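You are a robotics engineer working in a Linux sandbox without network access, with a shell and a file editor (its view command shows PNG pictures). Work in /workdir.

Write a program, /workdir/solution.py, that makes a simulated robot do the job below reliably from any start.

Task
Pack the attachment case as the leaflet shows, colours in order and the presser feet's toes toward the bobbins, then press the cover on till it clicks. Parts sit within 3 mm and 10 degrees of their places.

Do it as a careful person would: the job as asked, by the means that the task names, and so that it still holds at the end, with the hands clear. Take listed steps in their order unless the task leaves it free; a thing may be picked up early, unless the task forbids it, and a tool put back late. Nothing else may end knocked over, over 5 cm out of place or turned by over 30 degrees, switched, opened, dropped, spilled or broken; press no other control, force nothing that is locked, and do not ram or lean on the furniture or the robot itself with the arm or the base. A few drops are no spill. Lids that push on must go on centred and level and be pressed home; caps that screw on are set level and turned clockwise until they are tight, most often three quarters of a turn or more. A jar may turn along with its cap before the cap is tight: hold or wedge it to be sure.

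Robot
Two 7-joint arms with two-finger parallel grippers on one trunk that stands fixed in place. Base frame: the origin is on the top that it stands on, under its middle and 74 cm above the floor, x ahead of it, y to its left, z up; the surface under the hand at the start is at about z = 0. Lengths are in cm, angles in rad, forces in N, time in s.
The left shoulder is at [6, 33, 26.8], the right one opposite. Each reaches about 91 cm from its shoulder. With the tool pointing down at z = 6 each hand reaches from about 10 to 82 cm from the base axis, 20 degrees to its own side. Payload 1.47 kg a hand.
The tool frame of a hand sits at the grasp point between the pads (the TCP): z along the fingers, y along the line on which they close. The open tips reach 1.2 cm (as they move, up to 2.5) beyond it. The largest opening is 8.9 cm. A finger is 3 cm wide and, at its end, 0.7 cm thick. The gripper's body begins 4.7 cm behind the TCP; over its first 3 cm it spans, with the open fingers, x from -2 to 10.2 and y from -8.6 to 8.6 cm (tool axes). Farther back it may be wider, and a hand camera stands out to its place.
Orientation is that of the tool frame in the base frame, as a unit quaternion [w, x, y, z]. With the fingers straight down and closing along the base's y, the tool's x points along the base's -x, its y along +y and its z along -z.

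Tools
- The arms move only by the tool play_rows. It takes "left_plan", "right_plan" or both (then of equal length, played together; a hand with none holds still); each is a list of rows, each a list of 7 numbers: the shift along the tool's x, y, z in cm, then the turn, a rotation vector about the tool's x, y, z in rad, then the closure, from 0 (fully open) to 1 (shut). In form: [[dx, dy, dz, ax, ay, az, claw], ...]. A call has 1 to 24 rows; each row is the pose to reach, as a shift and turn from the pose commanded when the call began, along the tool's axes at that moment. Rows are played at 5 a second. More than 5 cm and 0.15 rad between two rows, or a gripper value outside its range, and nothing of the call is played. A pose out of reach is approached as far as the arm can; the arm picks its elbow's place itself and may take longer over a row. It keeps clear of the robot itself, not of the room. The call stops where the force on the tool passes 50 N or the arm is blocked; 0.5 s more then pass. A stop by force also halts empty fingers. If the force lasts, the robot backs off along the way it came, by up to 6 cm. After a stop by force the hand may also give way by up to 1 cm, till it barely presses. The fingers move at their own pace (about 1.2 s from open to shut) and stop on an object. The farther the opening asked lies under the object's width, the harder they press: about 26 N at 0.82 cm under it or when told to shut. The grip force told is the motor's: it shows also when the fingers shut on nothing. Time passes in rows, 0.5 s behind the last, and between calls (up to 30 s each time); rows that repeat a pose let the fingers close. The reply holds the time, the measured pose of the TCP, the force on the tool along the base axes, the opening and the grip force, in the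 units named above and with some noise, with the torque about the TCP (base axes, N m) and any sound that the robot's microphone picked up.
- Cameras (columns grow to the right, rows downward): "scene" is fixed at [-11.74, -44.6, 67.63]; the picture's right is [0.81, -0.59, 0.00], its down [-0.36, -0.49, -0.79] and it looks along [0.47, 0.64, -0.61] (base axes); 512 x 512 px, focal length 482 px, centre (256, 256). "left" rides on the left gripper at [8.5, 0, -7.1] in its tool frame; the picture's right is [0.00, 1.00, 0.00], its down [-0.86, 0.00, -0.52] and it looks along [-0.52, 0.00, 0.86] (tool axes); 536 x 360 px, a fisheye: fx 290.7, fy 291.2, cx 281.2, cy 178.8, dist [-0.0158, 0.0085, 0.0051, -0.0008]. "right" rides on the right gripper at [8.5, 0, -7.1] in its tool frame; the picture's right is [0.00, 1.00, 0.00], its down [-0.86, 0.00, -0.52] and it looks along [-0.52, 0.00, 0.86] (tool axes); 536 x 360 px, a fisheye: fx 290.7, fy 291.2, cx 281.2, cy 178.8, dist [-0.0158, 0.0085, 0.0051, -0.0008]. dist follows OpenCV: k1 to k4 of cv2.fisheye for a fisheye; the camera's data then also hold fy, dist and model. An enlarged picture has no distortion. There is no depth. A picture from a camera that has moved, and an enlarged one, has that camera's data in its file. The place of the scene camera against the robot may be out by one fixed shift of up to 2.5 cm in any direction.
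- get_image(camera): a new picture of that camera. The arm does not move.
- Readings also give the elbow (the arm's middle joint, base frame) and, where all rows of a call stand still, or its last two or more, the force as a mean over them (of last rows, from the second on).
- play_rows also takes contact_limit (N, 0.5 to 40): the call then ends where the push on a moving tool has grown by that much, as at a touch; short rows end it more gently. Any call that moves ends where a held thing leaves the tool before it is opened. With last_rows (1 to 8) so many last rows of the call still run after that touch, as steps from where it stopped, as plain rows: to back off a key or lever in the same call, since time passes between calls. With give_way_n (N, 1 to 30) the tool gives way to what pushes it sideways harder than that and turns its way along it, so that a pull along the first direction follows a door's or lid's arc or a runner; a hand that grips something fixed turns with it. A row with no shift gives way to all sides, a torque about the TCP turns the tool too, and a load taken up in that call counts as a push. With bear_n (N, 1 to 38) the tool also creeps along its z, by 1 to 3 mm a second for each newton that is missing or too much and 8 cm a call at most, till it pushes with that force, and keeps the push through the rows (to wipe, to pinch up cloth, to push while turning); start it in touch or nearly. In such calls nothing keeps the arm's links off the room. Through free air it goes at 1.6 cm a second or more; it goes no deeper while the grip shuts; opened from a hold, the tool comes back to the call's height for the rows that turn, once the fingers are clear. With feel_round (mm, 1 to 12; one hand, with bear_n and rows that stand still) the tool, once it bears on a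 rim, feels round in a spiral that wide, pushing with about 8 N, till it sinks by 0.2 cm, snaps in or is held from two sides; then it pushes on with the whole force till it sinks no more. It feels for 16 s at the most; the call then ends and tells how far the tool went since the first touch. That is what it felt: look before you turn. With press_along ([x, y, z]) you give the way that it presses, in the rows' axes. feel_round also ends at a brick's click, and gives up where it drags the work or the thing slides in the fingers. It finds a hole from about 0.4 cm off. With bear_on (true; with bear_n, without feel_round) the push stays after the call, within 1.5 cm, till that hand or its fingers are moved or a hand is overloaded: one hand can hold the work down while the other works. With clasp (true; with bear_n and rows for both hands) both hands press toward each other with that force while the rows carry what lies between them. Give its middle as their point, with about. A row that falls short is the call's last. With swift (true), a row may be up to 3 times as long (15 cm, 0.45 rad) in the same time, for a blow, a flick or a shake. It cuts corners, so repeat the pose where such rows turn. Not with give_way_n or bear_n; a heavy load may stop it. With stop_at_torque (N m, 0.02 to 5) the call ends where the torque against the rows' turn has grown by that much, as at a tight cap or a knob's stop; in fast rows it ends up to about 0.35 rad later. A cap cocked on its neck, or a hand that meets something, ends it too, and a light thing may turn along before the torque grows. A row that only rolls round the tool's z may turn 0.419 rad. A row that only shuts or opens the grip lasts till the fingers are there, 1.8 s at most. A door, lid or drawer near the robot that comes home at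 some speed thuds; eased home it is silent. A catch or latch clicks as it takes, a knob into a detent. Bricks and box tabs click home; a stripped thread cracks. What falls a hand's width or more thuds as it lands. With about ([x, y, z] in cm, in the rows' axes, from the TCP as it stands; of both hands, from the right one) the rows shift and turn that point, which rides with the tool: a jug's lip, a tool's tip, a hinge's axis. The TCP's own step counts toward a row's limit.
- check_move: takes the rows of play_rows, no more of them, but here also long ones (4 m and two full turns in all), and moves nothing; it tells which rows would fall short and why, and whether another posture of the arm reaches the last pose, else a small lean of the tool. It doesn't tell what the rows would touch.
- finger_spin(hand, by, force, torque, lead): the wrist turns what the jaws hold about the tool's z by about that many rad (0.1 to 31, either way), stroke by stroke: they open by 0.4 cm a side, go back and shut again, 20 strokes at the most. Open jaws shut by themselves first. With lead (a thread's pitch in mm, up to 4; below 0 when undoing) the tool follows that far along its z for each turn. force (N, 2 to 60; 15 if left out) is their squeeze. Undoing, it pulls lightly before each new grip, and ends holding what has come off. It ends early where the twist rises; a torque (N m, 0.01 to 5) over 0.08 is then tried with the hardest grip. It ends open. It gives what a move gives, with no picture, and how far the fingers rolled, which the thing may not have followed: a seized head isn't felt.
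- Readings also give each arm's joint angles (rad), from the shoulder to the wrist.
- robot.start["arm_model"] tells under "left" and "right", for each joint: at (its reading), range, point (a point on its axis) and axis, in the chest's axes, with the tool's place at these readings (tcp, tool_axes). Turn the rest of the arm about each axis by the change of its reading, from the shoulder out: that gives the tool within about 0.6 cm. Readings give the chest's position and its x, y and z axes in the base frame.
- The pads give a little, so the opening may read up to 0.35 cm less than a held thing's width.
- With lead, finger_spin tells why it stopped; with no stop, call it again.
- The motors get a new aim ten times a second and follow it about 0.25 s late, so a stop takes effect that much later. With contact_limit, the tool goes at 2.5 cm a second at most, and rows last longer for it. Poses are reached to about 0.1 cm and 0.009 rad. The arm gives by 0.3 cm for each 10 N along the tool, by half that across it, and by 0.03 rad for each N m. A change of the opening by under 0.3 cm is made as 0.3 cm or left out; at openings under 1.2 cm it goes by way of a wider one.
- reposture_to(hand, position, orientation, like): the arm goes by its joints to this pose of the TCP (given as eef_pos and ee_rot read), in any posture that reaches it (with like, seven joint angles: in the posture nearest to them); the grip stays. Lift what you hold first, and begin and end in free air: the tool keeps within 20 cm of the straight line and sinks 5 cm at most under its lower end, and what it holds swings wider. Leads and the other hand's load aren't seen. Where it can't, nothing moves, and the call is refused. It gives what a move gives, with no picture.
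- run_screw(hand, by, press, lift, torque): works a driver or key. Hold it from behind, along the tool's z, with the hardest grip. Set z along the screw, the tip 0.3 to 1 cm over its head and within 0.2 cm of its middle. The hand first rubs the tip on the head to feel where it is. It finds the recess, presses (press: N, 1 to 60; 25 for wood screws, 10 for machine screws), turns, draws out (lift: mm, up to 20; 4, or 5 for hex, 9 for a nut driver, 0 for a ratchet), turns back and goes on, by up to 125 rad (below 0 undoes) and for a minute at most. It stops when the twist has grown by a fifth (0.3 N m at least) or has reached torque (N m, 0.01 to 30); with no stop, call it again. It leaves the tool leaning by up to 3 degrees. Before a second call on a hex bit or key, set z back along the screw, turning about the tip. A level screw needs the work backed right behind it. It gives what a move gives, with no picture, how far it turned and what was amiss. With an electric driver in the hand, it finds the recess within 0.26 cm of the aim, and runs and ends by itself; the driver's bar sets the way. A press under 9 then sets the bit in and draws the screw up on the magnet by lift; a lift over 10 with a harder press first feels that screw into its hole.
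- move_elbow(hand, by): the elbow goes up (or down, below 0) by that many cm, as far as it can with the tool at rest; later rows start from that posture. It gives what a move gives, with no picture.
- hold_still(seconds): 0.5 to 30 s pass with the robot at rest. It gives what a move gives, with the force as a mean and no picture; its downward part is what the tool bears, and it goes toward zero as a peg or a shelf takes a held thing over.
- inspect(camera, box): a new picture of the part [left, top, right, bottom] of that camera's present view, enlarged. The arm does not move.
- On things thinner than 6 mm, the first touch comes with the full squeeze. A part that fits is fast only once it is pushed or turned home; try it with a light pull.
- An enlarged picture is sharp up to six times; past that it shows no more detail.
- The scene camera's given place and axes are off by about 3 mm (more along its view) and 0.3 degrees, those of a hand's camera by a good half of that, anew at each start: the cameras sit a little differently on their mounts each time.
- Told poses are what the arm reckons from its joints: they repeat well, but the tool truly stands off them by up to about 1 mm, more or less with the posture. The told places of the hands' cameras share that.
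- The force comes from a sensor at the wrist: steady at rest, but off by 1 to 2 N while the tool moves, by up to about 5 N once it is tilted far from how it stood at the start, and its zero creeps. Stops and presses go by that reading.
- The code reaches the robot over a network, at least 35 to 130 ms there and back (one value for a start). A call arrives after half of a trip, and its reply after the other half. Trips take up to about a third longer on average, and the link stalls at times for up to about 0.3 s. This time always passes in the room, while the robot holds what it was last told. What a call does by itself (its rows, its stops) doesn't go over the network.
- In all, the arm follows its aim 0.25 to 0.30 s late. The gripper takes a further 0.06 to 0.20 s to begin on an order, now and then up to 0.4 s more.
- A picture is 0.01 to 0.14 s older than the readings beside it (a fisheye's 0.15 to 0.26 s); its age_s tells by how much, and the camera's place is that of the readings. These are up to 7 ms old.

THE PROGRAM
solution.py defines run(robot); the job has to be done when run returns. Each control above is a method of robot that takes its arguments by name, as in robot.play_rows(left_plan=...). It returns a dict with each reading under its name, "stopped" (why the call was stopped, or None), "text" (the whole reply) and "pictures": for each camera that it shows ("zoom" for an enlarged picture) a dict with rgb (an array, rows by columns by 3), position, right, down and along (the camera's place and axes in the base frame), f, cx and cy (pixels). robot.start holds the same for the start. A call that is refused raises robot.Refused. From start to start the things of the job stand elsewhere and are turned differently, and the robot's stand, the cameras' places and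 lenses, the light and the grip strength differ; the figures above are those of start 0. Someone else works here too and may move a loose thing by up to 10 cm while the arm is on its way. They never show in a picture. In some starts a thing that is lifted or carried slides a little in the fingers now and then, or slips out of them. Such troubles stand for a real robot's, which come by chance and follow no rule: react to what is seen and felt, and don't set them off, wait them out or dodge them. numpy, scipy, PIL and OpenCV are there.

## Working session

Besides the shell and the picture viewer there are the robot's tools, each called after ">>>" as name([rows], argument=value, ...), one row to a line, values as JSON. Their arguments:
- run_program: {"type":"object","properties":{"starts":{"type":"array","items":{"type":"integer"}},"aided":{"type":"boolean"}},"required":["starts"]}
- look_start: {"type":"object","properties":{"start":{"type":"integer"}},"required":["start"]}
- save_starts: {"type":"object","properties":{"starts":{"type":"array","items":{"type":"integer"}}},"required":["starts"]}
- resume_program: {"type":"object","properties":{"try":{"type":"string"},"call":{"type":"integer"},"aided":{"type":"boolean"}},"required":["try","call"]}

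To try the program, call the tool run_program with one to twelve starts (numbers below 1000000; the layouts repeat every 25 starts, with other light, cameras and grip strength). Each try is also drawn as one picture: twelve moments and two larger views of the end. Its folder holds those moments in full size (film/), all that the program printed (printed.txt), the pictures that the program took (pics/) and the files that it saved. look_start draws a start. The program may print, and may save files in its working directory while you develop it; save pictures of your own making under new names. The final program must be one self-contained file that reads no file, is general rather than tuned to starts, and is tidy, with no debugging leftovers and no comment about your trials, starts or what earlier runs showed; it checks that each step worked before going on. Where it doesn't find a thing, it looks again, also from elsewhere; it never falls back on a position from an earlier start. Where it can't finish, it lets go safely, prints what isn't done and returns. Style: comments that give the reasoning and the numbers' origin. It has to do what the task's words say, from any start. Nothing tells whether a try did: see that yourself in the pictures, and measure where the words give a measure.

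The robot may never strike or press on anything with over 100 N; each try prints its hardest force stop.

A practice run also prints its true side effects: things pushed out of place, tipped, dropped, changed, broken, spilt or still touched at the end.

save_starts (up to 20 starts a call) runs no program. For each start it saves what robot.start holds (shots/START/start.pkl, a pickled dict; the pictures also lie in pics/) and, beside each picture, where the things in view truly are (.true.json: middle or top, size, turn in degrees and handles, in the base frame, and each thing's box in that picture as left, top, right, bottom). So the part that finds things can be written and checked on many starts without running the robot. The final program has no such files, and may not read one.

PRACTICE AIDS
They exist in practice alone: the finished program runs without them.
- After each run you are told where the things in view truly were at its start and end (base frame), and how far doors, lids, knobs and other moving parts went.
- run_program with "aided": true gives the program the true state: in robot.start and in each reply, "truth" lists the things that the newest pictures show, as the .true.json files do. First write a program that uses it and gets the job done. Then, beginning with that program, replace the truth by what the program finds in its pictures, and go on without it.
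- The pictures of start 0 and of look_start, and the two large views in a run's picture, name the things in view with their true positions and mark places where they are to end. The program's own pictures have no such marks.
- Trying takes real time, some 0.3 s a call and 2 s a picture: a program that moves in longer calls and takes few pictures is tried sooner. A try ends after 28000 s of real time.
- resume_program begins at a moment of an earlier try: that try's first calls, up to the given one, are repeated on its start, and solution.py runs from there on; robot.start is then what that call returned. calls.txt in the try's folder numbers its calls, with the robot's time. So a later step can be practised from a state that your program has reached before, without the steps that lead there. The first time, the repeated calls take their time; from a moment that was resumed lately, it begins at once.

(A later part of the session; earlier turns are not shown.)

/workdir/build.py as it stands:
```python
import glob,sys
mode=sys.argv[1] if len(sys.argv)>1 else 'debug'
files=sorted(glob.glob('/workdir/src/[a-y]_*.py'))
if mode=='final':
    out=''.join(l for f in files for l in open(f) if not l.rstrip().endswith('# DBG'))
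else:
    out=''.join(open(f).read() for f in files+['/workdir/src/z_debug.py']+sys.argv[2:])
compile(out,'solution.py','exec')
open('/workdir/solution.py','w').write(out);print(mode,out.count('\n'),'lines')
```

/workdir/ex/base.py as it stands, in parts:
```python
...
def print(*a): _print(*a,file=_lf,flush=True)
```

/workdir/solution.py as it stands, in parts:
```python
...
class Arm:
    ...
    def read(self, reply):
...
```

```bash
cd /workdir && cat src/h_plan.py
```

```text
# ----------------------------------------------------------------------------
# Choosing an arm, a grip and a way
# ----------------------------------------------------------------------------

SPARES = (1.4, 0.7)  # by how much the jaws are wider than a part when they take it; the second in tight places
LOOSE = 0.6  # and when they let go of it in its seat
HOVER = 4.5  # the hand looks from this far back before it takes something
TILTS = (-0.5, 0.95)  # beyond these the camera, or the wrist, comes within 2 cm of the fingertips' level
LOW = 2.0  # things are carried this high over the table: clear of the case, yet with little to fall

# tool: the tool's pose in the part's frame. put: the hand's tilt when it sets the part down.
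Grip = namedtuple("Grip", "cost tool width put spare", defaults=SPARES[:1])
Plan = namedtuple("Plan", "arm part grip goal")


def own_grips(part, tilts=(0,)):
    """The grips on a part's own holds, each in a list of its own. Into its seat it goes with an upright one."""
    for (rank, (direction, width)), tilt in product(enumerate(part.holds), tilts):
        # A finger's end is taken for a square of 3 cm whose lowest corner is at the pinch's height.
        middle = part.pinch + 1.5 * (np.cos(tilt) + abs(np.sin(tilt))) * EZ
        for yaw in np.arange(12) * PI / 6 if direction is None else (direction - PI / 2, direction + PI / 2):
            tool = hand_pose(middle, yaw, tilt) @ pose((-part.shown, 0, 1.5 - tip_reach(width)))
            yield [Grip(3 * rank + 8 * abs(tilt), tool, width, tilt)]


def closing_lines(part):
    """The directions, square to a part's faces and not far from level, in which the jaws can close on it."""
    x, y, z = part.T[:3, :3].T
    if not part.round:
        lines = [x, y, z]
    elif abs(z[2]) > 0.95:
        lines = [np.cos(angle) * x + np.sin(angle) * y for angle in np.arange(6) * PI / 6]
    else:
        lines = [unit(np.cross(z, EZ)), z]
    # Of three square directions, one is always within 0.62 rad of level.
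    return [sign * line for line in lines if abs(line[2]) < np.sin(0.62) for sign in (1, -1)]


def pinched(points):
    """Width, middle and a cost for how poorly the jaws would hold; None if they wouldn't.

    The points are a part's, in the tool's axes from between the fingertips.
    """
    inside = np.minimum(1.5 - abs(points[:, 0]), -points[:, 2])
    swept, held = points[inside > -0.1], points[inside > 0.15]
    if not len(held):
        return None
    # The widest place has to lie well within the pads and on both sides alike, or the part is squeezed out.
    low, high = swept[:, 1].min(), swept[:, 1].max()
    sides = [{*map(tuple, np.rint(held[abs(held[:, 1] - y) < 0.04, ::2] / 0.25))} for y in (low, high)]
    patch = np.array([*sides[0] & sides[1]]) * 0.25
    if len(patch) < 3 or not 0.7 < high - low < OPEN - SPARES[0]:
        return None
    # The fingertips are rounded, and ride off what is less than about 5 mm between them.
    return high - low, (low + high) / 2, 12 / len(patch) + 30 * max(0.5 + patch[:, 1].min(), 0)


def table_grips(part):
    """Grips with which a part, however it lies, can be set down elsewhere and as near upright as may be.

    For each way of turning the hand they come as a list. The wrist tips the part about the
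    line on which the jaws close; from near upright it then drops onto its base by itself.
    """
    skin = apply(part.T, part.body.skin(0.12))
    heights = {part.body.lowest(part.T) + z for z in (0.2, 0.5, 0.8, 1.2)}
    fingers = gripper_shape(2.0)
    for line, tilt in product(closing_lines(part), (0, 0.45, 0.9, TILTS[0])):
        R = upright(0, 0, 0, np.arctan2(-line[0], line[1])) @ pose(turn=np.arcsin(line[2]) * EX) @ pose(turn=(PI + tilt) * EY)
        ups = [sign * R[:3, :3].T @ part.T[:3, 2] for sign in ((1, -1) if part.on_peg else (1,))]
        puts = [np.clip(np.arctan2(up[0], -up[2]), *TILTS) for up in ups]
        askew, put = min((np.arccos(np.clip(up @ (np.sin(t), 0, -np.cos(t)), -1, 1)), t) for up, t in zip(ups, puts))
        corner = fingers.lowest(R @ pose((0, 0, -tip_reach(2.0))))
        grips = []
        for height, aside in product(heights, np.arange(-2, 2.1, 0.5)):
            tips = shifted(R, part.place * (1, 1, 0) + aside * unit(np.cross(line, EZ)) + (height - corner) * EZ)
            if patch := pinched(apply(inverse(tips), skin)):
                width, middle, weak = patch
                tool = inverse(part.T) @ tips @ pose((0, middle, -tip_reach(width)))
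                grip = Grip(0, tool, width, put)
                fall = part.body.lowest(put_down(part, grip, np.zeros(3), 0))
                if gripper_shape(width + SPARES[0]).lowest(part.T @ tool) > 0.1:
                    cost = weak + 8 * askew + 2 * abs(tilt) + 8 * abs(line[2]) + 3 * fall + 0.3 * abs(aside)
                    grips.append(grip._replace(cost=cost))
        yield grips


def put_down(part, grip, place, yaw):
    """The part's pose over a place when it, or a fingertip, just touches the table."""
    tool = hand_pose((0, 0, 0), yaw, grip.put)
    T = tool @ inverse(grip.tool)
    lowest = min(part.body.lowest(T), gripper_shape(grip.width).lowest(tool))
    return shifted(T, place - apply(T, part.middle) * (1, 1, 0) - lowest * EZ)


def load_points(part, grip):
    """Points on the hand and what it holds, in the tool frame."""
    return np.vstack([hand_points(round(grip.width, 1), 1.0), apply(inverse(grip.tool), part.body.skin(0.8))])


def lifted(tool):
    """Where a carry starts and ends: 1.2 cm up, and farther back if the hand leans to get under something."""
    return shifted(backed(tool, 3 * (PI - lean_of(tool))), 1.2 * EZ)


class Planner:
    def __init__(self, scout):
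        self.scout, self.room = scout, scout.room

    def crowding(self, tool, gap, but):
        """A cost for little room round the hand on its way in; infinite under 1.2 mm."""
        points = hand_points(round(gap, 1), 0.4)
        free = self.room.clearances(np.vstack([apply(backed(tool, cm), points) for cm in (0, HOVER / 2, HOVER)]), but)
        return np.inf if free.min() < 0.12 else 6 * (np.maximum(1.2 - free, 0) ** 2).sum()

    @staticmethod
    def strain(arm, tool):
        """A cost for a wrist near its stop and an arm near its limits, 17 and 71 cm from shoulder to wrist."""
        twist, reach = abs(arm.twist(tool)), norm(apply(tool, -24.7 * EZ) - arm.shoulder)
        if twist > 2.9 or not 17 < reach < 71:
            return np.inf
        return 4 * max(twist - 2, 0) ** 2 + 0.3 * max(26 - reach, reach - 60, 0)

    def takes(self, part, grip_lists, beside):
        """(cost, arm, grip, joint angles) for the best grip of each list that there is room for, the best first."""
        takes = []
        for grips in grip_lists:
            best = Grip(np.inf, None, 0, 0)
            for grip in sorted((g._replace(cost=g.cost + 3 * i, spare=spare) for g in grips for i, spare in enumerate(SPARES)), key=first):
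                if grip.cost < best.cost:
                    cost = grip.cost + self.crowding(part.T @ grip.tool, grip.width + grip.spare, [part, *beside])
                    best = min(best, grip._replace(cost=cost), key=first)
            for arm in self.room.arms if best.cost < np.inf else ():
                take = part.T @ best.tool
                # A grip that has failed at this place is tried again only after the others.
                failures = sum(norm((T - take)[:3, 3]) < 2 and norm(turn_of(inverse(T) @ take)) < 0.4 for T in part.failed)
                cost = best.cost + self.strain(arm, take) + 0.3 * abs(arm.twist(take) - arm.twist(arm.T)) + 2 * arm.parked + 5 * failures
                if cost < np.inf and (joints := self.room.posture(arm, take)) is not None:
                    takes.append((cost, arm, best, joints))
        return sorted(takes, key=first)

    def gives(self, arm, part, grip, goals):
        """(cost, plan) for each of the (cost, goal) pairs at which the arm can let go."""
        for cost, goal in goals:
            give = goal @ grip.tool
            cost += self.strain(arm, give) + 0.5 * abs(arm.twist(give) - arm.twist(part.T @ grip.tool))
            if cost < np.inf and self.room.posture(arm, give) is not None:
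                cost += self.crowding(give, grip.width + LOOSE, [part, self.scout.case])
                if cost < np.inf:
                    yield cost, Plan(arm, part, grip, goal)

    def seats(self, part):
        """The (cost, goal) pairs of a part's seat: all turns in which it looks the same."""
        return [(0, self.scout.case.T @ part.seat @ pose(turn=turn * EZ)) for turn in np.arange(0, 6.2, part.alike or PI / 2)]

    def free_places(self, arm, part):
        """Three places on bare table, with the most room round them, from which some arm can bring the part home."""
        def space(taken):
            return CELL * cv2.distanceTransform((~taken).astype(np.uint8), cv2.DIST_L2, 5)

        def reaches(some_arm, points):
            # Between these distances from the shoulder the hand can tilt either way.
            return abs(norm(points[..., :2] - some_arm.shoulder[:2]) - 44) < 13

        points, heights = cell_points(0), heights_of(self.room.fixed() + self.room.loose([part]), 0)
        room = np.minimum(space((heights > 0) | ~self.room.bare) - norm(part.body.bounds[1][:2]), 7)
        # The hand needs more room by tall things than by parts.
        room = np.minimum(room, np.minimum(space(heights > CLEAR), self.room.within_walls(points)) - 9)
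        over_seat = apply(self.scout.case.T @ part.seat, part.pinch + 2 * EZ)
        packers = [a for a in self.room.arms if self.room.posture(a, a.over(over_seat, 0, 0)) is not None]
        worth = room - 0.05 * norm(points - part.place) - 8 * ~np.any([reaches(a, points) for a in packers], 0)
        # If it has to be moved again, its earlier places were no good.
        worth -= 4 * sum(norm(points - stop) < 8 for stop in part.stops)
        worth[~reaches(arm, points) | (points[..., 0] < 18) | (room < 1)] = -np.inf
        places = []
        while len(places) < 3 and worth.max() > -np.inf:
            places.append(points[np.unravel_index(worth.argmax(), CELLS)])
            worth[norm(points - places[-1]) < 5] = -np.inf
        return places

    @staticmethod
    def table_goals(arm, part, grip, places):
        """(cost, goal) pairs at the places. A part that will fall over again is turned, so that the next grip can do better."""
        goals = []
        for (rank, place), twist in product(enumerate(places), (0, 1.0, -1.0, 2.0, -2.0)):
            goal = put_down(part, grip, place, arm.bearing(pose(place)) + PI + twist)
            unturned = abs(twist - arm.twist(part.T @ grip.tool)) < 1.4
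            goals.append((rank + 3 * (unturned and 0.7 < lean_of(goal) < PI - 0.7 * part.on_peg), goal))
        return goals

    def over(self, plan):
        """Where the carry ends: a seat is looked at from above what is packed round it."""
        give = plan.goal @ plan.grip.tool
        if not self.scout.on_case(plan.goal[:3, 3]):
            return lifted(give)
        return shifted(give, (5.5 if plan.part is self.scout.cover else 3.0) * EZ)

    def carry(self, plan, take, joints, alone=False):
        """The rows from the take to over the goal, if the arm can also go down there; else None."""
        arm, part, grip, goal = plan
        rows = between(take, lifted(take), 0.7)
        joints = self.room.rollout(arm, joints, rows, alone)
        if joints is None:
            return None
        way = self.room.route(arm, rows[-1], joints, self.over(plan), load_points(part, grip), LOW, [part], alone)
        if way is None or self.room.rollout(arm, way[1], between(way[0][-1], goal @ grip.tool, 3), alone) is None:
            return None
        return rows + way[0]

    def approach(self, plan, joints):
        """The rows to where the hand looks before it takes the part, if all the plan holds and the robot agrees."""
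        arm, part, grip, goal = plan
        # The other arm is sent aside only for a plan that could work.
        if not self.room.other(arm).parked and not self.carry(plan, part.T @ grip.tool, joints, alone=True):
            return None
        self.scout.activate(arm)
        take, points = part.T @ grip.tool, hand_points(round(grip.width + grip.spare, 1), 1.0)
        onward = self.carry(plan, take, joints)
        if onward is None:
            return None
        # By a wall there may be no room to turn the hand, so the second try starts from the open.
        for retry in (False, True):
            if retry and not self.room.back_off(arm, take):
                break
            self.room.rise(arm)
            arm.raise_elbow()
            way = self.room.route(arm, arm.T, arm.joints, backed(take, HOVER), points, CLEAR, [part])
            if way and arm.would_follow(way[0], [take], onward, [goal @ grip.tool]):
                return way[0]
        return None

    def choose(self, options):
        """The best of the (cost, plan, joint angles) that holds up, with the rows to its start; or None."""
        failed = []
        for cost, plan, joints in sorted(options, key=first):
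            # What failed twice with an arm and a grip is likely their fault.
            if len(failed) < 20 and sum(arm is plan.arm and grip is plan.grip for arm, grip in failed) < 2:
                way = self.approach(plan, joints)
                log("option", plan.arm.name, plan.part.name, "cost %.1f" % cost, "w %.2f" % plan.grip.width, plan.grip.spare, "lean %.2f put %.2f" % (PI - lean_of(plan.part.T @ plan.grip.tool), plan.grip.put), "twists %.2f %.2f" % (plan.arm.twist(plan.part.T @ plan.grip.tool), plan.arm.twist(plan.goal @ plan.grip.tool)), "goal", plan.goal[:3, 3].round(1), way and len(way))  # DBG
                if way:
                    return plan, way
                failed.append((plan.arm, plan.grip))
        return None

    def to_seat(self, part):
        takes = self.takes(part, own_grips(part), ()) if part.standing else []
        return self.choose([(cost + more, plan, joints) for cost, arm, grip, joints in takes
                            for more, plan in self.gives(arm, part, grip, self.seats(part))])

    def to_table(self, part):
        places = {arm: self.free_places(arm, part) for arm in self.room.arms}
        # The cover can only be taken by its handle. Within 23 cm of a shoulder the hand has to lean for that.
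        grips = own_grips(part, (0, 0.3, -0.3, 0.6, TILTS[0], 0.85)) if part is self.scout.cover else table_grips(part)
        takes = self.takes(part, grips, ())
        return self.choose([(cost + more, plan, joints) for cost, arm, grip, joints in takes[:12]
                            for more, plan in self.gives(arm, part, grip, self.table_goals(arm, part, grip, places[arm]))])

    def in_the_way(self, part):
        """The neighbours without which the part could be taken, the nearest first."""
        if part is self.scout.cover:
            return []
        near = [p for p in self.scout.parts if p is not part and p.T is not None and norm(p.place - part.place) < 7]
        grips = list(table_grips(part))
        return [p for p in sorted(near, key=lambda p: norm(p.place - part.place)) if self.takes(part, grips, [p])] or near
```

```bash
cd /workdir && cat src/i_job.py src/z_debug.py
```

```text
# ----------------------------------------------------------------------------
# The job
# ----------------------------------------------------------------------------

SQUEEZE = 0.8  # asked under a part's width, this gives the full 26 N
PATIENCE = 24  # steps for one thing; one that lands upside down after a slip takes about eight


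class Job:
    def __init__(self, robot):
        self.arms = [Arm(robot, name) for name in ("left", "right")]
        _ST["arms"] = self.arms  # DBG
        self.scout = Scout(self.arms)
        self.room, self.planner = self.scout.room, Planner(self.scout)
        self.parts, self.cover, self.case = self.scout.parts, self.scout.cover, self.scout.case
        self.load = None  # the plan whose part is in the hand
        self.blocked = None  # the part for which a neighbour was taken away; it has to go first
        self.reviewed = False

    def begin(self):
        tag("start")  # DBG
        for arm in self.arms:
            self.room.take_in(Chart(arm.view(arm.robot.start["pictures"][arm.name])))
            arm.go(shifted(arm.T, (HIGH - arm.T[2, 3]) * EZ), 4.5)
        self.scout.survey()

    def work(self):
        """Takes step after step, each chosen from what is known by then."""
        while (thing := self.next_thing()) is not None:
            thing.steps += 1
            try:
                self.step(thing)
            except Mishap as trouble:
                print(f"{thing.name}: {trouble}")
                log("MISHAP", thing.name, trouble)  # DBG
                self.recover(thing)

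    def next_thing(self):
        due = sorted((part for part in self.parts if not part.packed), key=lambda part: part is not self.blocked)
        due = due or [self.cover]
        if self.case.T is None:
            due = [self.case]
        return next((thing for thing in due if not thing.packed and thing.steps < PATIENCE), None)

    def step(self, thing):
        log("==", thing.name, thing.T is not None and thing.place.round(2))  # DBG
        if thing.T is None:
            self.look_for(thing)
        elif thing is self.cover and self.scout.covered():
            self.shift_cover()
        elif thing is self.cover and not self.reviewed:
            self.scout.review()
            self.reviewed = all(part.packed for part in self.parts)
        elif choice := self.planner.to_seat(thing):
            self.move(choice, self.seat)
        else:
            # No one grip does it: it lies on its side, in a tight place, or out of the packing arm's reach.
            self.move(self.planner.to_table(thing) or self.make_room(thing), self.set_down)

    def look_for(self, thing):
        if not self.scout.search(thing):
            # It may have been taken for another part, so those are looked for afresh; three rounds are enough.
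            for part in self.parts:
                if not part.packed and part.hue == thing.hue:
                    part.lose()
            thing.steps += PATIENCE // 3
            print(f"{thing.name}: it was not found")

    def shift_cover(self):
        """A cover that fell into its seat only needs pressing; else it is taken off, and the parts are checked anew."""
        choice = self.planner.to_table(self.cover) or self.make_room(self.cover)
        # With one side on the foam a corner is 0.57 cm up.
        if self.scout.off_seat(self.cover, self.cover.T) > 0.45:
            self.move(choice, self.set_down)
        elif plan := self.pick(*choice):
            self.cover.packed = self.press(plan.arm)
            if not self.cover.packed:
                raise Mishap("it does not click home")
            self.release(plan, LOOSE, 3.5)

    def make_room(self, part):
        for neighbour in self.planner.in_the_way(part):
            if choice := self.planner.to_table(neighbour):
                # It may lean on the neighbour, so it is looked at afresh.
                self.blocked = part
                part.lose()
                return choice
        part.lose()
        part.steps += PATIENCE // 8
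        raise Mishap("no arm can take it where it lies")

    def recover(self, thing):
        """Empties the hand, and looks whether things round the thing are still as they were."""
        self.reviewed = False
        for arm in self.arms:
            # One that found no way round the case tries again; more may be known of the room by now.
            arm.calibrated &= arm.mount is not MOUNT
        try:
            if self.load:
                self.put_away(self.load)
            if thing.T is not None:
                for arm in islice(self.scout.visit(self.scout.around(thing.place * (1, 1, 0), 30)), 1):
                    self.scout.look_round(arm, [])
        except Mishap as trouble:
            print(f"{thing.name}: {trouble}")
            log("MISHAP in recovery", thing.name, trouble)  # DBG

    # --- taking, carrying and setting down

    def move(self, choice, let_go):
        plan = self.pick(*choice)
        if plan:
            self.bring(plan)
            let_go(plan)

    def pick(self, plan, way):
        """Takes hold of the part; returns the plan with the grip as it came out, or None to plan anew."""
        arm, part, grip, _ = plan
        arm.asked = min(grip.width + grip.spare, OPEN)
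        arm.sweep(way)
        arm.raise_elbow()
        before, T = part.T, self.scout.see_again(arm, part)
        if T is None:
            part.lose()
            raise Mishap("it is not where it was")
        part.T, take = T, T @ grip.tool
        if norm(turn_of(inverse(before) @ T)) > 0.35 or self.planner.crowding(take, arm.asked, [part]) == np.inf:
            log("replan")  # DBG
            return None
        part.failed.append(take)
        arm.go(backed(take, HOVER - 1))
        if arm.feel(take, 0.5, 5):
            arm.go(backed(take, HOVER))
            raise Mishap("the fingers met something on their way down")
        arm.set_gap(grip.width - SQUEEZE)
        log("gripped", arm.gap, (inverse(take) @ arm.T)[:3, 3], arm.force)  # DBG
        # The pads give, so the opening reads about 1 mm under the width.
        if abs(arm.gap + 0.1 - grip.width) > 0.4:
            self.release(plan, grip.spare, HOVER)
            part.lose()
            raise Mishap("the jaws did not close on it as they should")
        part.failed.pop()
        part.packed = False
        self.reviewed &= part is self.cover
        # The jaws have drawn it to their middle, and square if they close on flat sides.
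        tool = grip.tool @ pose((inverse(take) @ arm.T)[:3, 3] * (1, 0, 1))
        self.load = plan._replace(grip=grip._replace(tool=tool))
        return self.load

    def loaded(self, move, *arguments):
        """Makes a move, and goes on only if the jaws are still held apart by their load."""
        arm, part, grip, _ = self.load
        try:
            return move(*arguments)
        finally:
            part.T = arm.T @ inverse(grip.tool)
            if arm.gap < grip.width - 0.6 or "left the tool" in (arm.stopped or ""):
                log("DROP", part.name, part.place, arm.gap)  # DBG
                self.load = None
                part.lose()
                arm.set_gap(grip.width + LOOSE)
                raise Mishap("it slipped out of the fingers")

    def bring(self, plan):
        way = self.planner.carry(plan, plan.arm.T, plan.arm.joints)
        if way is None:
            plan.part.failed.append(plan.arm.T)
            raise Mishap("no way was found to carry it")
        log("carry", len(way), "top %.1f" % (max(T[2, 3] for T in way) - plan.arm.T[2, 3]))  # DBG
        self.loaded(plan.arm.sweep, way)

    def release(self, plan, spare, back):
        self.load = None
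        plan.arm.set_gap(plan.grip.width + spare)
        plan.arm.go(backed(plan.arm.T, back), 1.2)

    def set_down(self, plan):
        arm, part, grip, goal = plan
        self.loaded(arm.feel, shifted(goal @ grip.tool, -0.3 * EZ), 0.2, 3)
        log("set down", (part.T - goal)[:3, 3], "lean %.2f" % lean_of(part.T), "fall %.2f" % part.body.lowest(part.T))  # DBG
        part.stops.append(part.place)
        if part.standing and abs(part.body.lowest(part.T)) < 0.3:
            part.T = upright(*part.T[:2, 3], 0, yaw_of(part.T))
        else:
            part.lose()
        self.release(plan, SPARES[0], HOVER)

    def put_away(self, plan):
        """Sets the load down on a free place or, if there is no way to one, on what is under it."""
        arm, part, grip, _ = plan
        places = self.planner.free_places(arm, part) if self.case.T is not None else []
        for _, away in sorted(self.planner.gives(arm, part, grip, self.planner.table_goals(arm, part, grip, places)), key=first):
            if way := self.planner.carry(away, arm.T, arm.joints):
                self.loaded(arm.sweep, way)
                self.set_down(away)
                break
        else:
            self.loaded(arm.feel, shifted(arm.T, -part.body.lowest(part.T) * EZ), 0.3, 3)
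            self.release(plan, LOOSE, HOVER)
        # It may have sat otherwise in the fingers than was thought.
        part.lose()

    # --- into the seat

    def seat(self, plan):
        arm, part, grip, goal = plan
        on_case = inverse(self.case.T) @ self.scout.seat_for(part, goal)
        # How far above its seat a thing meets the peg's tip, the pocket's rim or, for the cover, the foam's edge.
        rim = (PEG_TOP if part.on_peg else FOAM_TOP) - part.seat[2, 3]
        nudge = 0.15 if part is self.cover else POCKET_PLAY
        # The arm's scatter alone lands it on the rim now and then; only later tries assume that the look is off.
        for x, y in ((0, 0), (0, 0), (-1, 0), (1, 0), (0, -1), (0, 1)):
            held = self.look_at_seat(plan._replace(goal=self.case.T @ on_case))
            target = self.case.T @ on_case @ inverse(held) @ pose((x * nudge, y * nudge, 0))
            if part is self.cover:
                # It is put in line while its rim is still above the oil bottle's tip.
                self.loaded(arm.go, shifted(target, 4.8 * EZ))
            self.loaded(arm.go, shifted(target, (rim + 0.3) * EZ))
            self.loaded(arm.feel, shifted(target, -0.4 * EZ), 0.1, 2.5)
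            # One picture tells the case's height to 0.5 mm, the arm knows the table's to 0.3 mm.
            short = arm.T[2, 3] - target[2, 3] + 0.7 * self.case.T[2, 3]
            log("probe", part.name, "short %.2f" % short, "side", (arm.T - target)[:2, 3], arm.force)  # DBG
            if short < rim / 2 and (part is not self.cover or self.press(arm)):
                break
            self.loaded(arm.go, self.planner.over(plan._replace(goal=self.case.T @ on_case)), 1.0)
        else:
            raise Mishap("it does not go into its seat")
        part.T = self.case.T @ on_case
        self.release(plan, LOOSE, 3.5)
        if part is self.cover:
            part.packed = True
            return
        tag(("after", part.name, part.T))  # DBG
        if not self.scout.in_seat(part, arm.zoom(part.place, 3.5)):
            self.scout.study(part)

    def look_at_seat(self, plan):
        """Finds the case, and the load's pose in the tool frame, from one stand: so the arm's errors cancel."""
        arm, part, grip, goal = plan
        tag(("seat", part.name, inverse(grip.tool)))  # DBG
        view = arm.zoom(goal[:3, 3], 14 if part is self.cover else 8)
        view.screens.append((part.shape, part.T))
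        # The cover's two tinted walls leave only about half of the case's edges to be seen.
        if not self.scout.fit_case(view, self.case.T, 0.28 if part is self.cover else 0.45, exact=part is not self.cover):
            self.loaded(arm.go, shifted(arm.T, 12 * EZ))
            if not self.scout.find_case(arm, arm.look()):
                # Until the hand is empty, the case's last place is the best guess of what to keep off.
                self.put_away(plan)
                self.case.lose()
            raise Mishap("the case is not where it was")
        tag(("held", part.name, inverse(grip.tool)))  # DBG
        if part is not self.cover:
            view = arm.zoom(part.place, 3)
        del view.screens[1:]
        pads = arm.T @ pose((0, 0, tip_reach(grip.width) - 0.6))
        spin = 0.1 if part.round and part.alike else 0.004
        # As gripped it can only be off along the pads; slid in them it is lower, and may be tipped. One picture
        # tells the two apart only by the size, so the second has to fit clearly better, the more so if it isn't lower.
        gripped = [fit(part.shape, shifted(part.T, pads[:3, 0] * x), [view], (0.15, 0.08, 0.01, 0.004, 0.006, spin), 0.08, pads)
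                   for x in (0, -0.12, 0.12)]
        slid = [fit(part.shape, shifted(part.T, -z * EZ), [view], (0.012, 0.08, 0.4, 0.004, 0.15, spin), 0.1, pads)
                for z in (0, 0.2, 0.45)]
        fits = [(0, T) for T in gripped] + [(0.03 if (part.T - T)[2, 3] > 0.13 else 0.08, T) for T in slid]
        score, T = max(((support(part.shape, T, view) - handicap, T) for handicap, T in fits), key=first)
        D = inverse(pads) @ T @ inverse(part.T) @ pads  # DBG
        log("held fit", view.n, "%.2f" % score, D[:3, 3], turn_of(D))  # DBG
        if score < 0.45 or lean_of(T) > 0.15:
            raise Mishap("it has turned in the fingers")
        return inverse(arm.T) @ T

    def press(self, arm):
        """Whether the cover is fast after pressing; with the 7 N that the arm's lag adds, the second try passes 45 N."""
        arm.heard = ""
        for newtons in (28, 40):
            # The arm gives by up to 0.5 cm for each 10 N, and the fingers slide until their tips bear on the top.
            arm.feel(shifted(arm.T, -2.8 * EZ), 0.15, newtons)
            log("press", newtons, arm.T[:3, 3], arm.force, arm.heard, arm.stopped)  # DBG
            if "snap" in arm.heard or "click" in arm.heard:
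                return True
        # One that was home already doesn't click. A light pull tells: the cover weighs 1 N, with the full case 7 N.
        arm.go(shifted(arm.T, 0.6 * EZ), 0.2)
        fast = arm.force[2] < -4
        log("pull", arm.force)  # DBG
        arm.feel(shifted(arm.T, -1.0 * EZ), 0.1, 2.5)
        return fast

    def finish(self):
        """Lets go of what is held, and takes both hands up and aside."""
        for arm in self.arms:
            try:
                if self.load:
                    self.put_away(self.load)
                self.room.rise(arm)
                self.room.park(arm)
            except Mishap as trouble:
                print(f"{arm.name} arm: {trouble}")


def run(robot):
    job = Job(robot)
    try:
        job.begin()
        job.work()
    except Mishap as trouble:
        print("Given up:", trouble)
    job.finish()
    undone = [part.name for part in job.parts if not part.packed] + ["cover"] * (not job.cover.packed)
    print("Not done: " + ", ".join(undone) if undone else "All parts are packed, and the cover has clicked home.")


import pickle as _pk
_LF = open("log.txt", "w"); _PF = open("z.pkl", "wb"); _ST = {"tag": "", "n": 0, "arms": []}
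np.set_printoptions(suppress=True, linewidth=200, precision=3)
def log(*a):
    print("%6.1f" % max([x.time for x in _ST["arms"]] + [0]), *a, file=_LF, flush=True)
def tag(t): _ST["tag"] = t
def keep(arm, view):
    p = {k: v for k, v in view.data.items() if k != "rgb"}
    p.update(png=cv2.imencode(".png", view.data["rgb"])[1], tag=_ST["tag"], T=arm.T, mount=arm.mount, gap=arm.gap, arm=arm.name, q=arm.joints, n=_ST["n"], time=arm.time)
    view.n = _ST["n"]; _ST["n"] += 1
    _pk.dump(p, _PF); _PF.flush()
```

```bash
cd /workdir && cp -r src src_031 && python build.py final && (python -m pyflakes solution.py; python -m pycodestyle --max-line-length=120 solution.py | head -5) 2>&1 | head; awk 'length>120' solution.py | wc -l; awk 'length>100' solution.py | wc -l; grep -n . solution.py | awk -F: '{l=$0; sub(/^[0-9]+:/,"",l); if (length(l)>120) print $1": "l}'
```

```text
final 2405 lines
python3.13: No module named pyflakes
python3.13: No module named pycodestyle
30
224
654:         for width, thick, z0, z1 in ((3, 0.75, tip - 1.25, tip), (3, 1.4, tip - 4, tip - 1.25), (3.4, 4.2, -4.7, tip - 4)):
1075:         return np.array(gaps + [shape.distance(apply(inverse(T), links)).min() for shape, T in self.leaflet + self.clutter])
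1167:         """Poses out of the other arm's way: as far to its own side as the walls allow, and off the space over the case."""
1255:         foreign = cv2.morphologyEx(((odd > 1) | (weight < 0.02) | ~self.seen).astype(np.uint8), cv2.MORPH_CLOSE, disc(0.5))
1278:         score = cv2.filter2D(evidence.astype(np.float32), -1, pattern / abs(pattern).sum(), borderType=cv2.BORDER_CONSTANT)
1374:         line = apply(T, part.middle + face * np.ptp(part.shape.bounds, axis=0) / 2 + np.linspace(-1.7, 1.7, 70)[:, None] * EX)
1405:         T = fit(part.shape, T, [view], (0.1, 0.1, 0.02, 0.002, 0.002, max(fine) + 0.002), 0.06, pose(apply(T, part.middle)))
1481:     """Support and pose of a large flat thing within 1.2 cm and turn (rad) of rough; if level, at its height and tilt."""
1524:         return self.case.T is not None and within(*apply(inverse(self.case.T), point)[:2], 21 + 2 * margin, 14.6 + 2 * margin)
1527:         """Whether the cover lies on the case, or may have fallen there; a cover's edge on its base lifts it by 0.5 cm."""
1541:         near = [t for t in (self.case, *self.parts) if t is not part and t.T is not None and t.body.distance(apply(inverse(t.T), point)) < 6]
1558:             if self.room.posture(arm, T) is not None and (self.room.other(arm).parked or self.room.way_to(arm, T, alone=True)):
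1567:         """Lookouts on a point from several sides: 25 degrees off the vertical or, by a wall, more aslant and farther off."""
1568:         for (tilts, far), arm in product((((0.1, 0.5), 1), ((-0.2, 0.85), 1), ((0.1, -0.3, 0.95), 1.5)), self.by_turn()):
1576:         return [(arm, hand_pose((x, arm.side * y, HIGH), yaw, 0.3)) for x, y in ((34, 23), (44, 4), (24, 8), (50, 24), (32, 46))
1604:                 score, T = spot_leaflet(charts, (self.room.within_walls(points) > 0) & (norm(points - self.case.place) < 45))
1679:         expected = self.untouched or part.hue is not None or (part.last_seen is not None and norm(speck - part.last_seen) < 20)
1682:         rivals = [p for p in self.parts if p.T is not None and norm(p.place - apply(T, part.middle)) < (2 if self.untouched else 0.8)]
1919:         R = upright(0, 0, 0, np.arctan2(-line[0], line[1])) @ pose(turn=np.arcsin(line[2]) * EX) @ pose(turn=(PI + tilt) * EY)
1979:             for grip in sorted((g._replace(cost=g.cost + 3 * i, spare=spare) for g in grips for i, spare in enumerate(SPARES)), key=first):
1986:                 failures = sum(norm((T - take)[:3, 3]) < 2 and norm(turn_of(inverse(T) @ take)) < 0.4 for T in part.failed)
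1987:                 cost = best.cost + self.strain(arm, take) + 0.3 * abs(arm.twist(take) - arm.twist(arm.T)) + 2 * arm.parked + 5 * failures
2004:         return [(0, self.scout.case.T @ part.seat @ pose(turn=turn * EZ)) for turn in np.arange(0, 6.2, part.alike or PI / 2)]
2033:         """(cost, goal) pairs at the places. A part that will fall over again is turned, so that the next grip can do better."""
2105:                             for more, plan in self.gives(arm, part, grip, self.table_goals(arm, part, grip, places[arm]))])
2113:         return [p for p in sorted(near, key=lambda p: norm(p.place - part.place)) if self.takes(part, grips, [p])] or near
2297:         for _, away in sorted(self.planner.gives(arm, part, grip, self.planner.table_goals(arm, part, grip, places)), key=first):
2346:         if not self.scout.fit_case(view, self.case.T, 0.28 if part is self.cover else 0.45, exact=part is not self.cover):
2360:         gripped = [fit(part.shape, shifted(part.T, pads[:3, 0] * x), [view], (0.15, 0.08, 0.01, 0.004, 0.006, spin), 0.08, pads)
2371:         """Whether the cover is fast after pressing; with the 7 N that the arm's lag adds, the second try passes 45 N."""
```

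```bash
cd /workdir && cat ed.py && cat > t_unused.py <<'EOF'
import ast,collections,re,sys
src=open('solution.py').read(); tree=ast.parse(src)
loads=collections.Counter(); stores=collections.defaultdict(list)
for n in ast.walk(tree):
    if isinstance(n,ast.Name):
        if isinstance(n.ctx,ast.Load): loads[n.id]+=1
    elif isinstance(n,ast.Attribute):
        if isinstance(n.ctx,ast.Load): loads[n.attr]+=1
        else: stores[n.attr].append(n.lineno)
    elif isinstance(n,(ast.FunctionDef,ast.ClassDef)): stores[n.name].append(n.lineno)
    elif isinstance(n,(ast.Import,ast.ImportFrom)):
        for a in n.names: stores[a.asname or a.name].append(n.lineno)
for n in tree.body:
    if isinstance(n,ast.Assign):
        for t in ast.walk(n):
            if isinstance(t,ast.Name) and isinstance(t.ctx,ast.Store): stores[t.id].append(t.lineno)
print('never loaded:',{k:v for k,v in stores.items() if not loads[k] and not k.startswith('__')})
# locals
for f in ast.walk(tree):
    if isinstance(f,ast.FunctionDef):
        st={n.id for n in ast.walk(f) if isinstance(n,ast.Name) and isinstance(n.ctx,ast.Store)}|{a.arg for a in f.args.args}
        ld={n.id for n in ast.walk(f) if isinstance(n,ast.Name) and isinstance(n.ctx,ast.Load)}
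        u=st-ld-{'_'}
        if u: print(f.name,f.lineno,u)
# undefined names
import builtins
defined=set(dir(builtins))|{k for k in stores}
for f in tree.body:
    st={n.id for n in ast.walk(f) if isinstance(n,ast.Name) and isinstance(n.ctx,ast.Store)}|{a.arg for n in ast.walk(f) if isinstance(n,ast.arguments) for a in n.args+n.kwonlyargs+[x for x in (n.vararg,n.kwarg) if x]}|{n.name for n in ast.walk(f) if isinstance(n,ast.ExceptHandler)}
    for n in ast.walk(f):
        if isinstance(n,ast.Name) and isinstance(n.ctx,ast.Load) and n.id not in st|defined: print('undefined',n.id,n.lineno)
EOF
python t_unused.py; grep -n -i -E "\b(log|tag|keep|_ST|DBG|trial|start [0-9]|earlier run|open\()" solution.py
```

```text
def sub(path, old, new, count=1):
    path='/workdir/src/'+path
    s=open(path).read()
    assert old in s, (path, old)
    open(path,'w').write(s.replace(old,new,count))
def span(path, a, b, new):
    """replace from the start of a up to the start of b"""
    path='/workdir/src/'+path
    s=open(path).read()
    i=s.index(a); j=len(s) if b is None else s.index(b,i+1)
    open(path,'w').write(s[:i]+new+s[j:])
never loaded: {}
rise 1138 {'self'}
choose 2082 {'cost'}
seat 2310 {'grip'}
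press 2370 {'self'}
419:    outline keeps its look, so it is only shifted in the picture.
829:        # 20 rows a call keep a call's turn under half a circle.
1072:        # The robot itself keeps its arms apart, so here their balls may touch.
1128:        """Whether the points keep 1 cm from walls and fixed things; less only near an end that is closer."""
1191:    """Greenness, blueness and brightness as logarithms, so that shade changes only the last."""
1192:    r, g, b = np.moveaxis(np.log(np.asarray(rgb, np.float32) + 3), -1, 0)
1490:# Keeping track of where everything is
2349:                # Until the hand is empty, the case's last place is the best guess of what to keep off.
```

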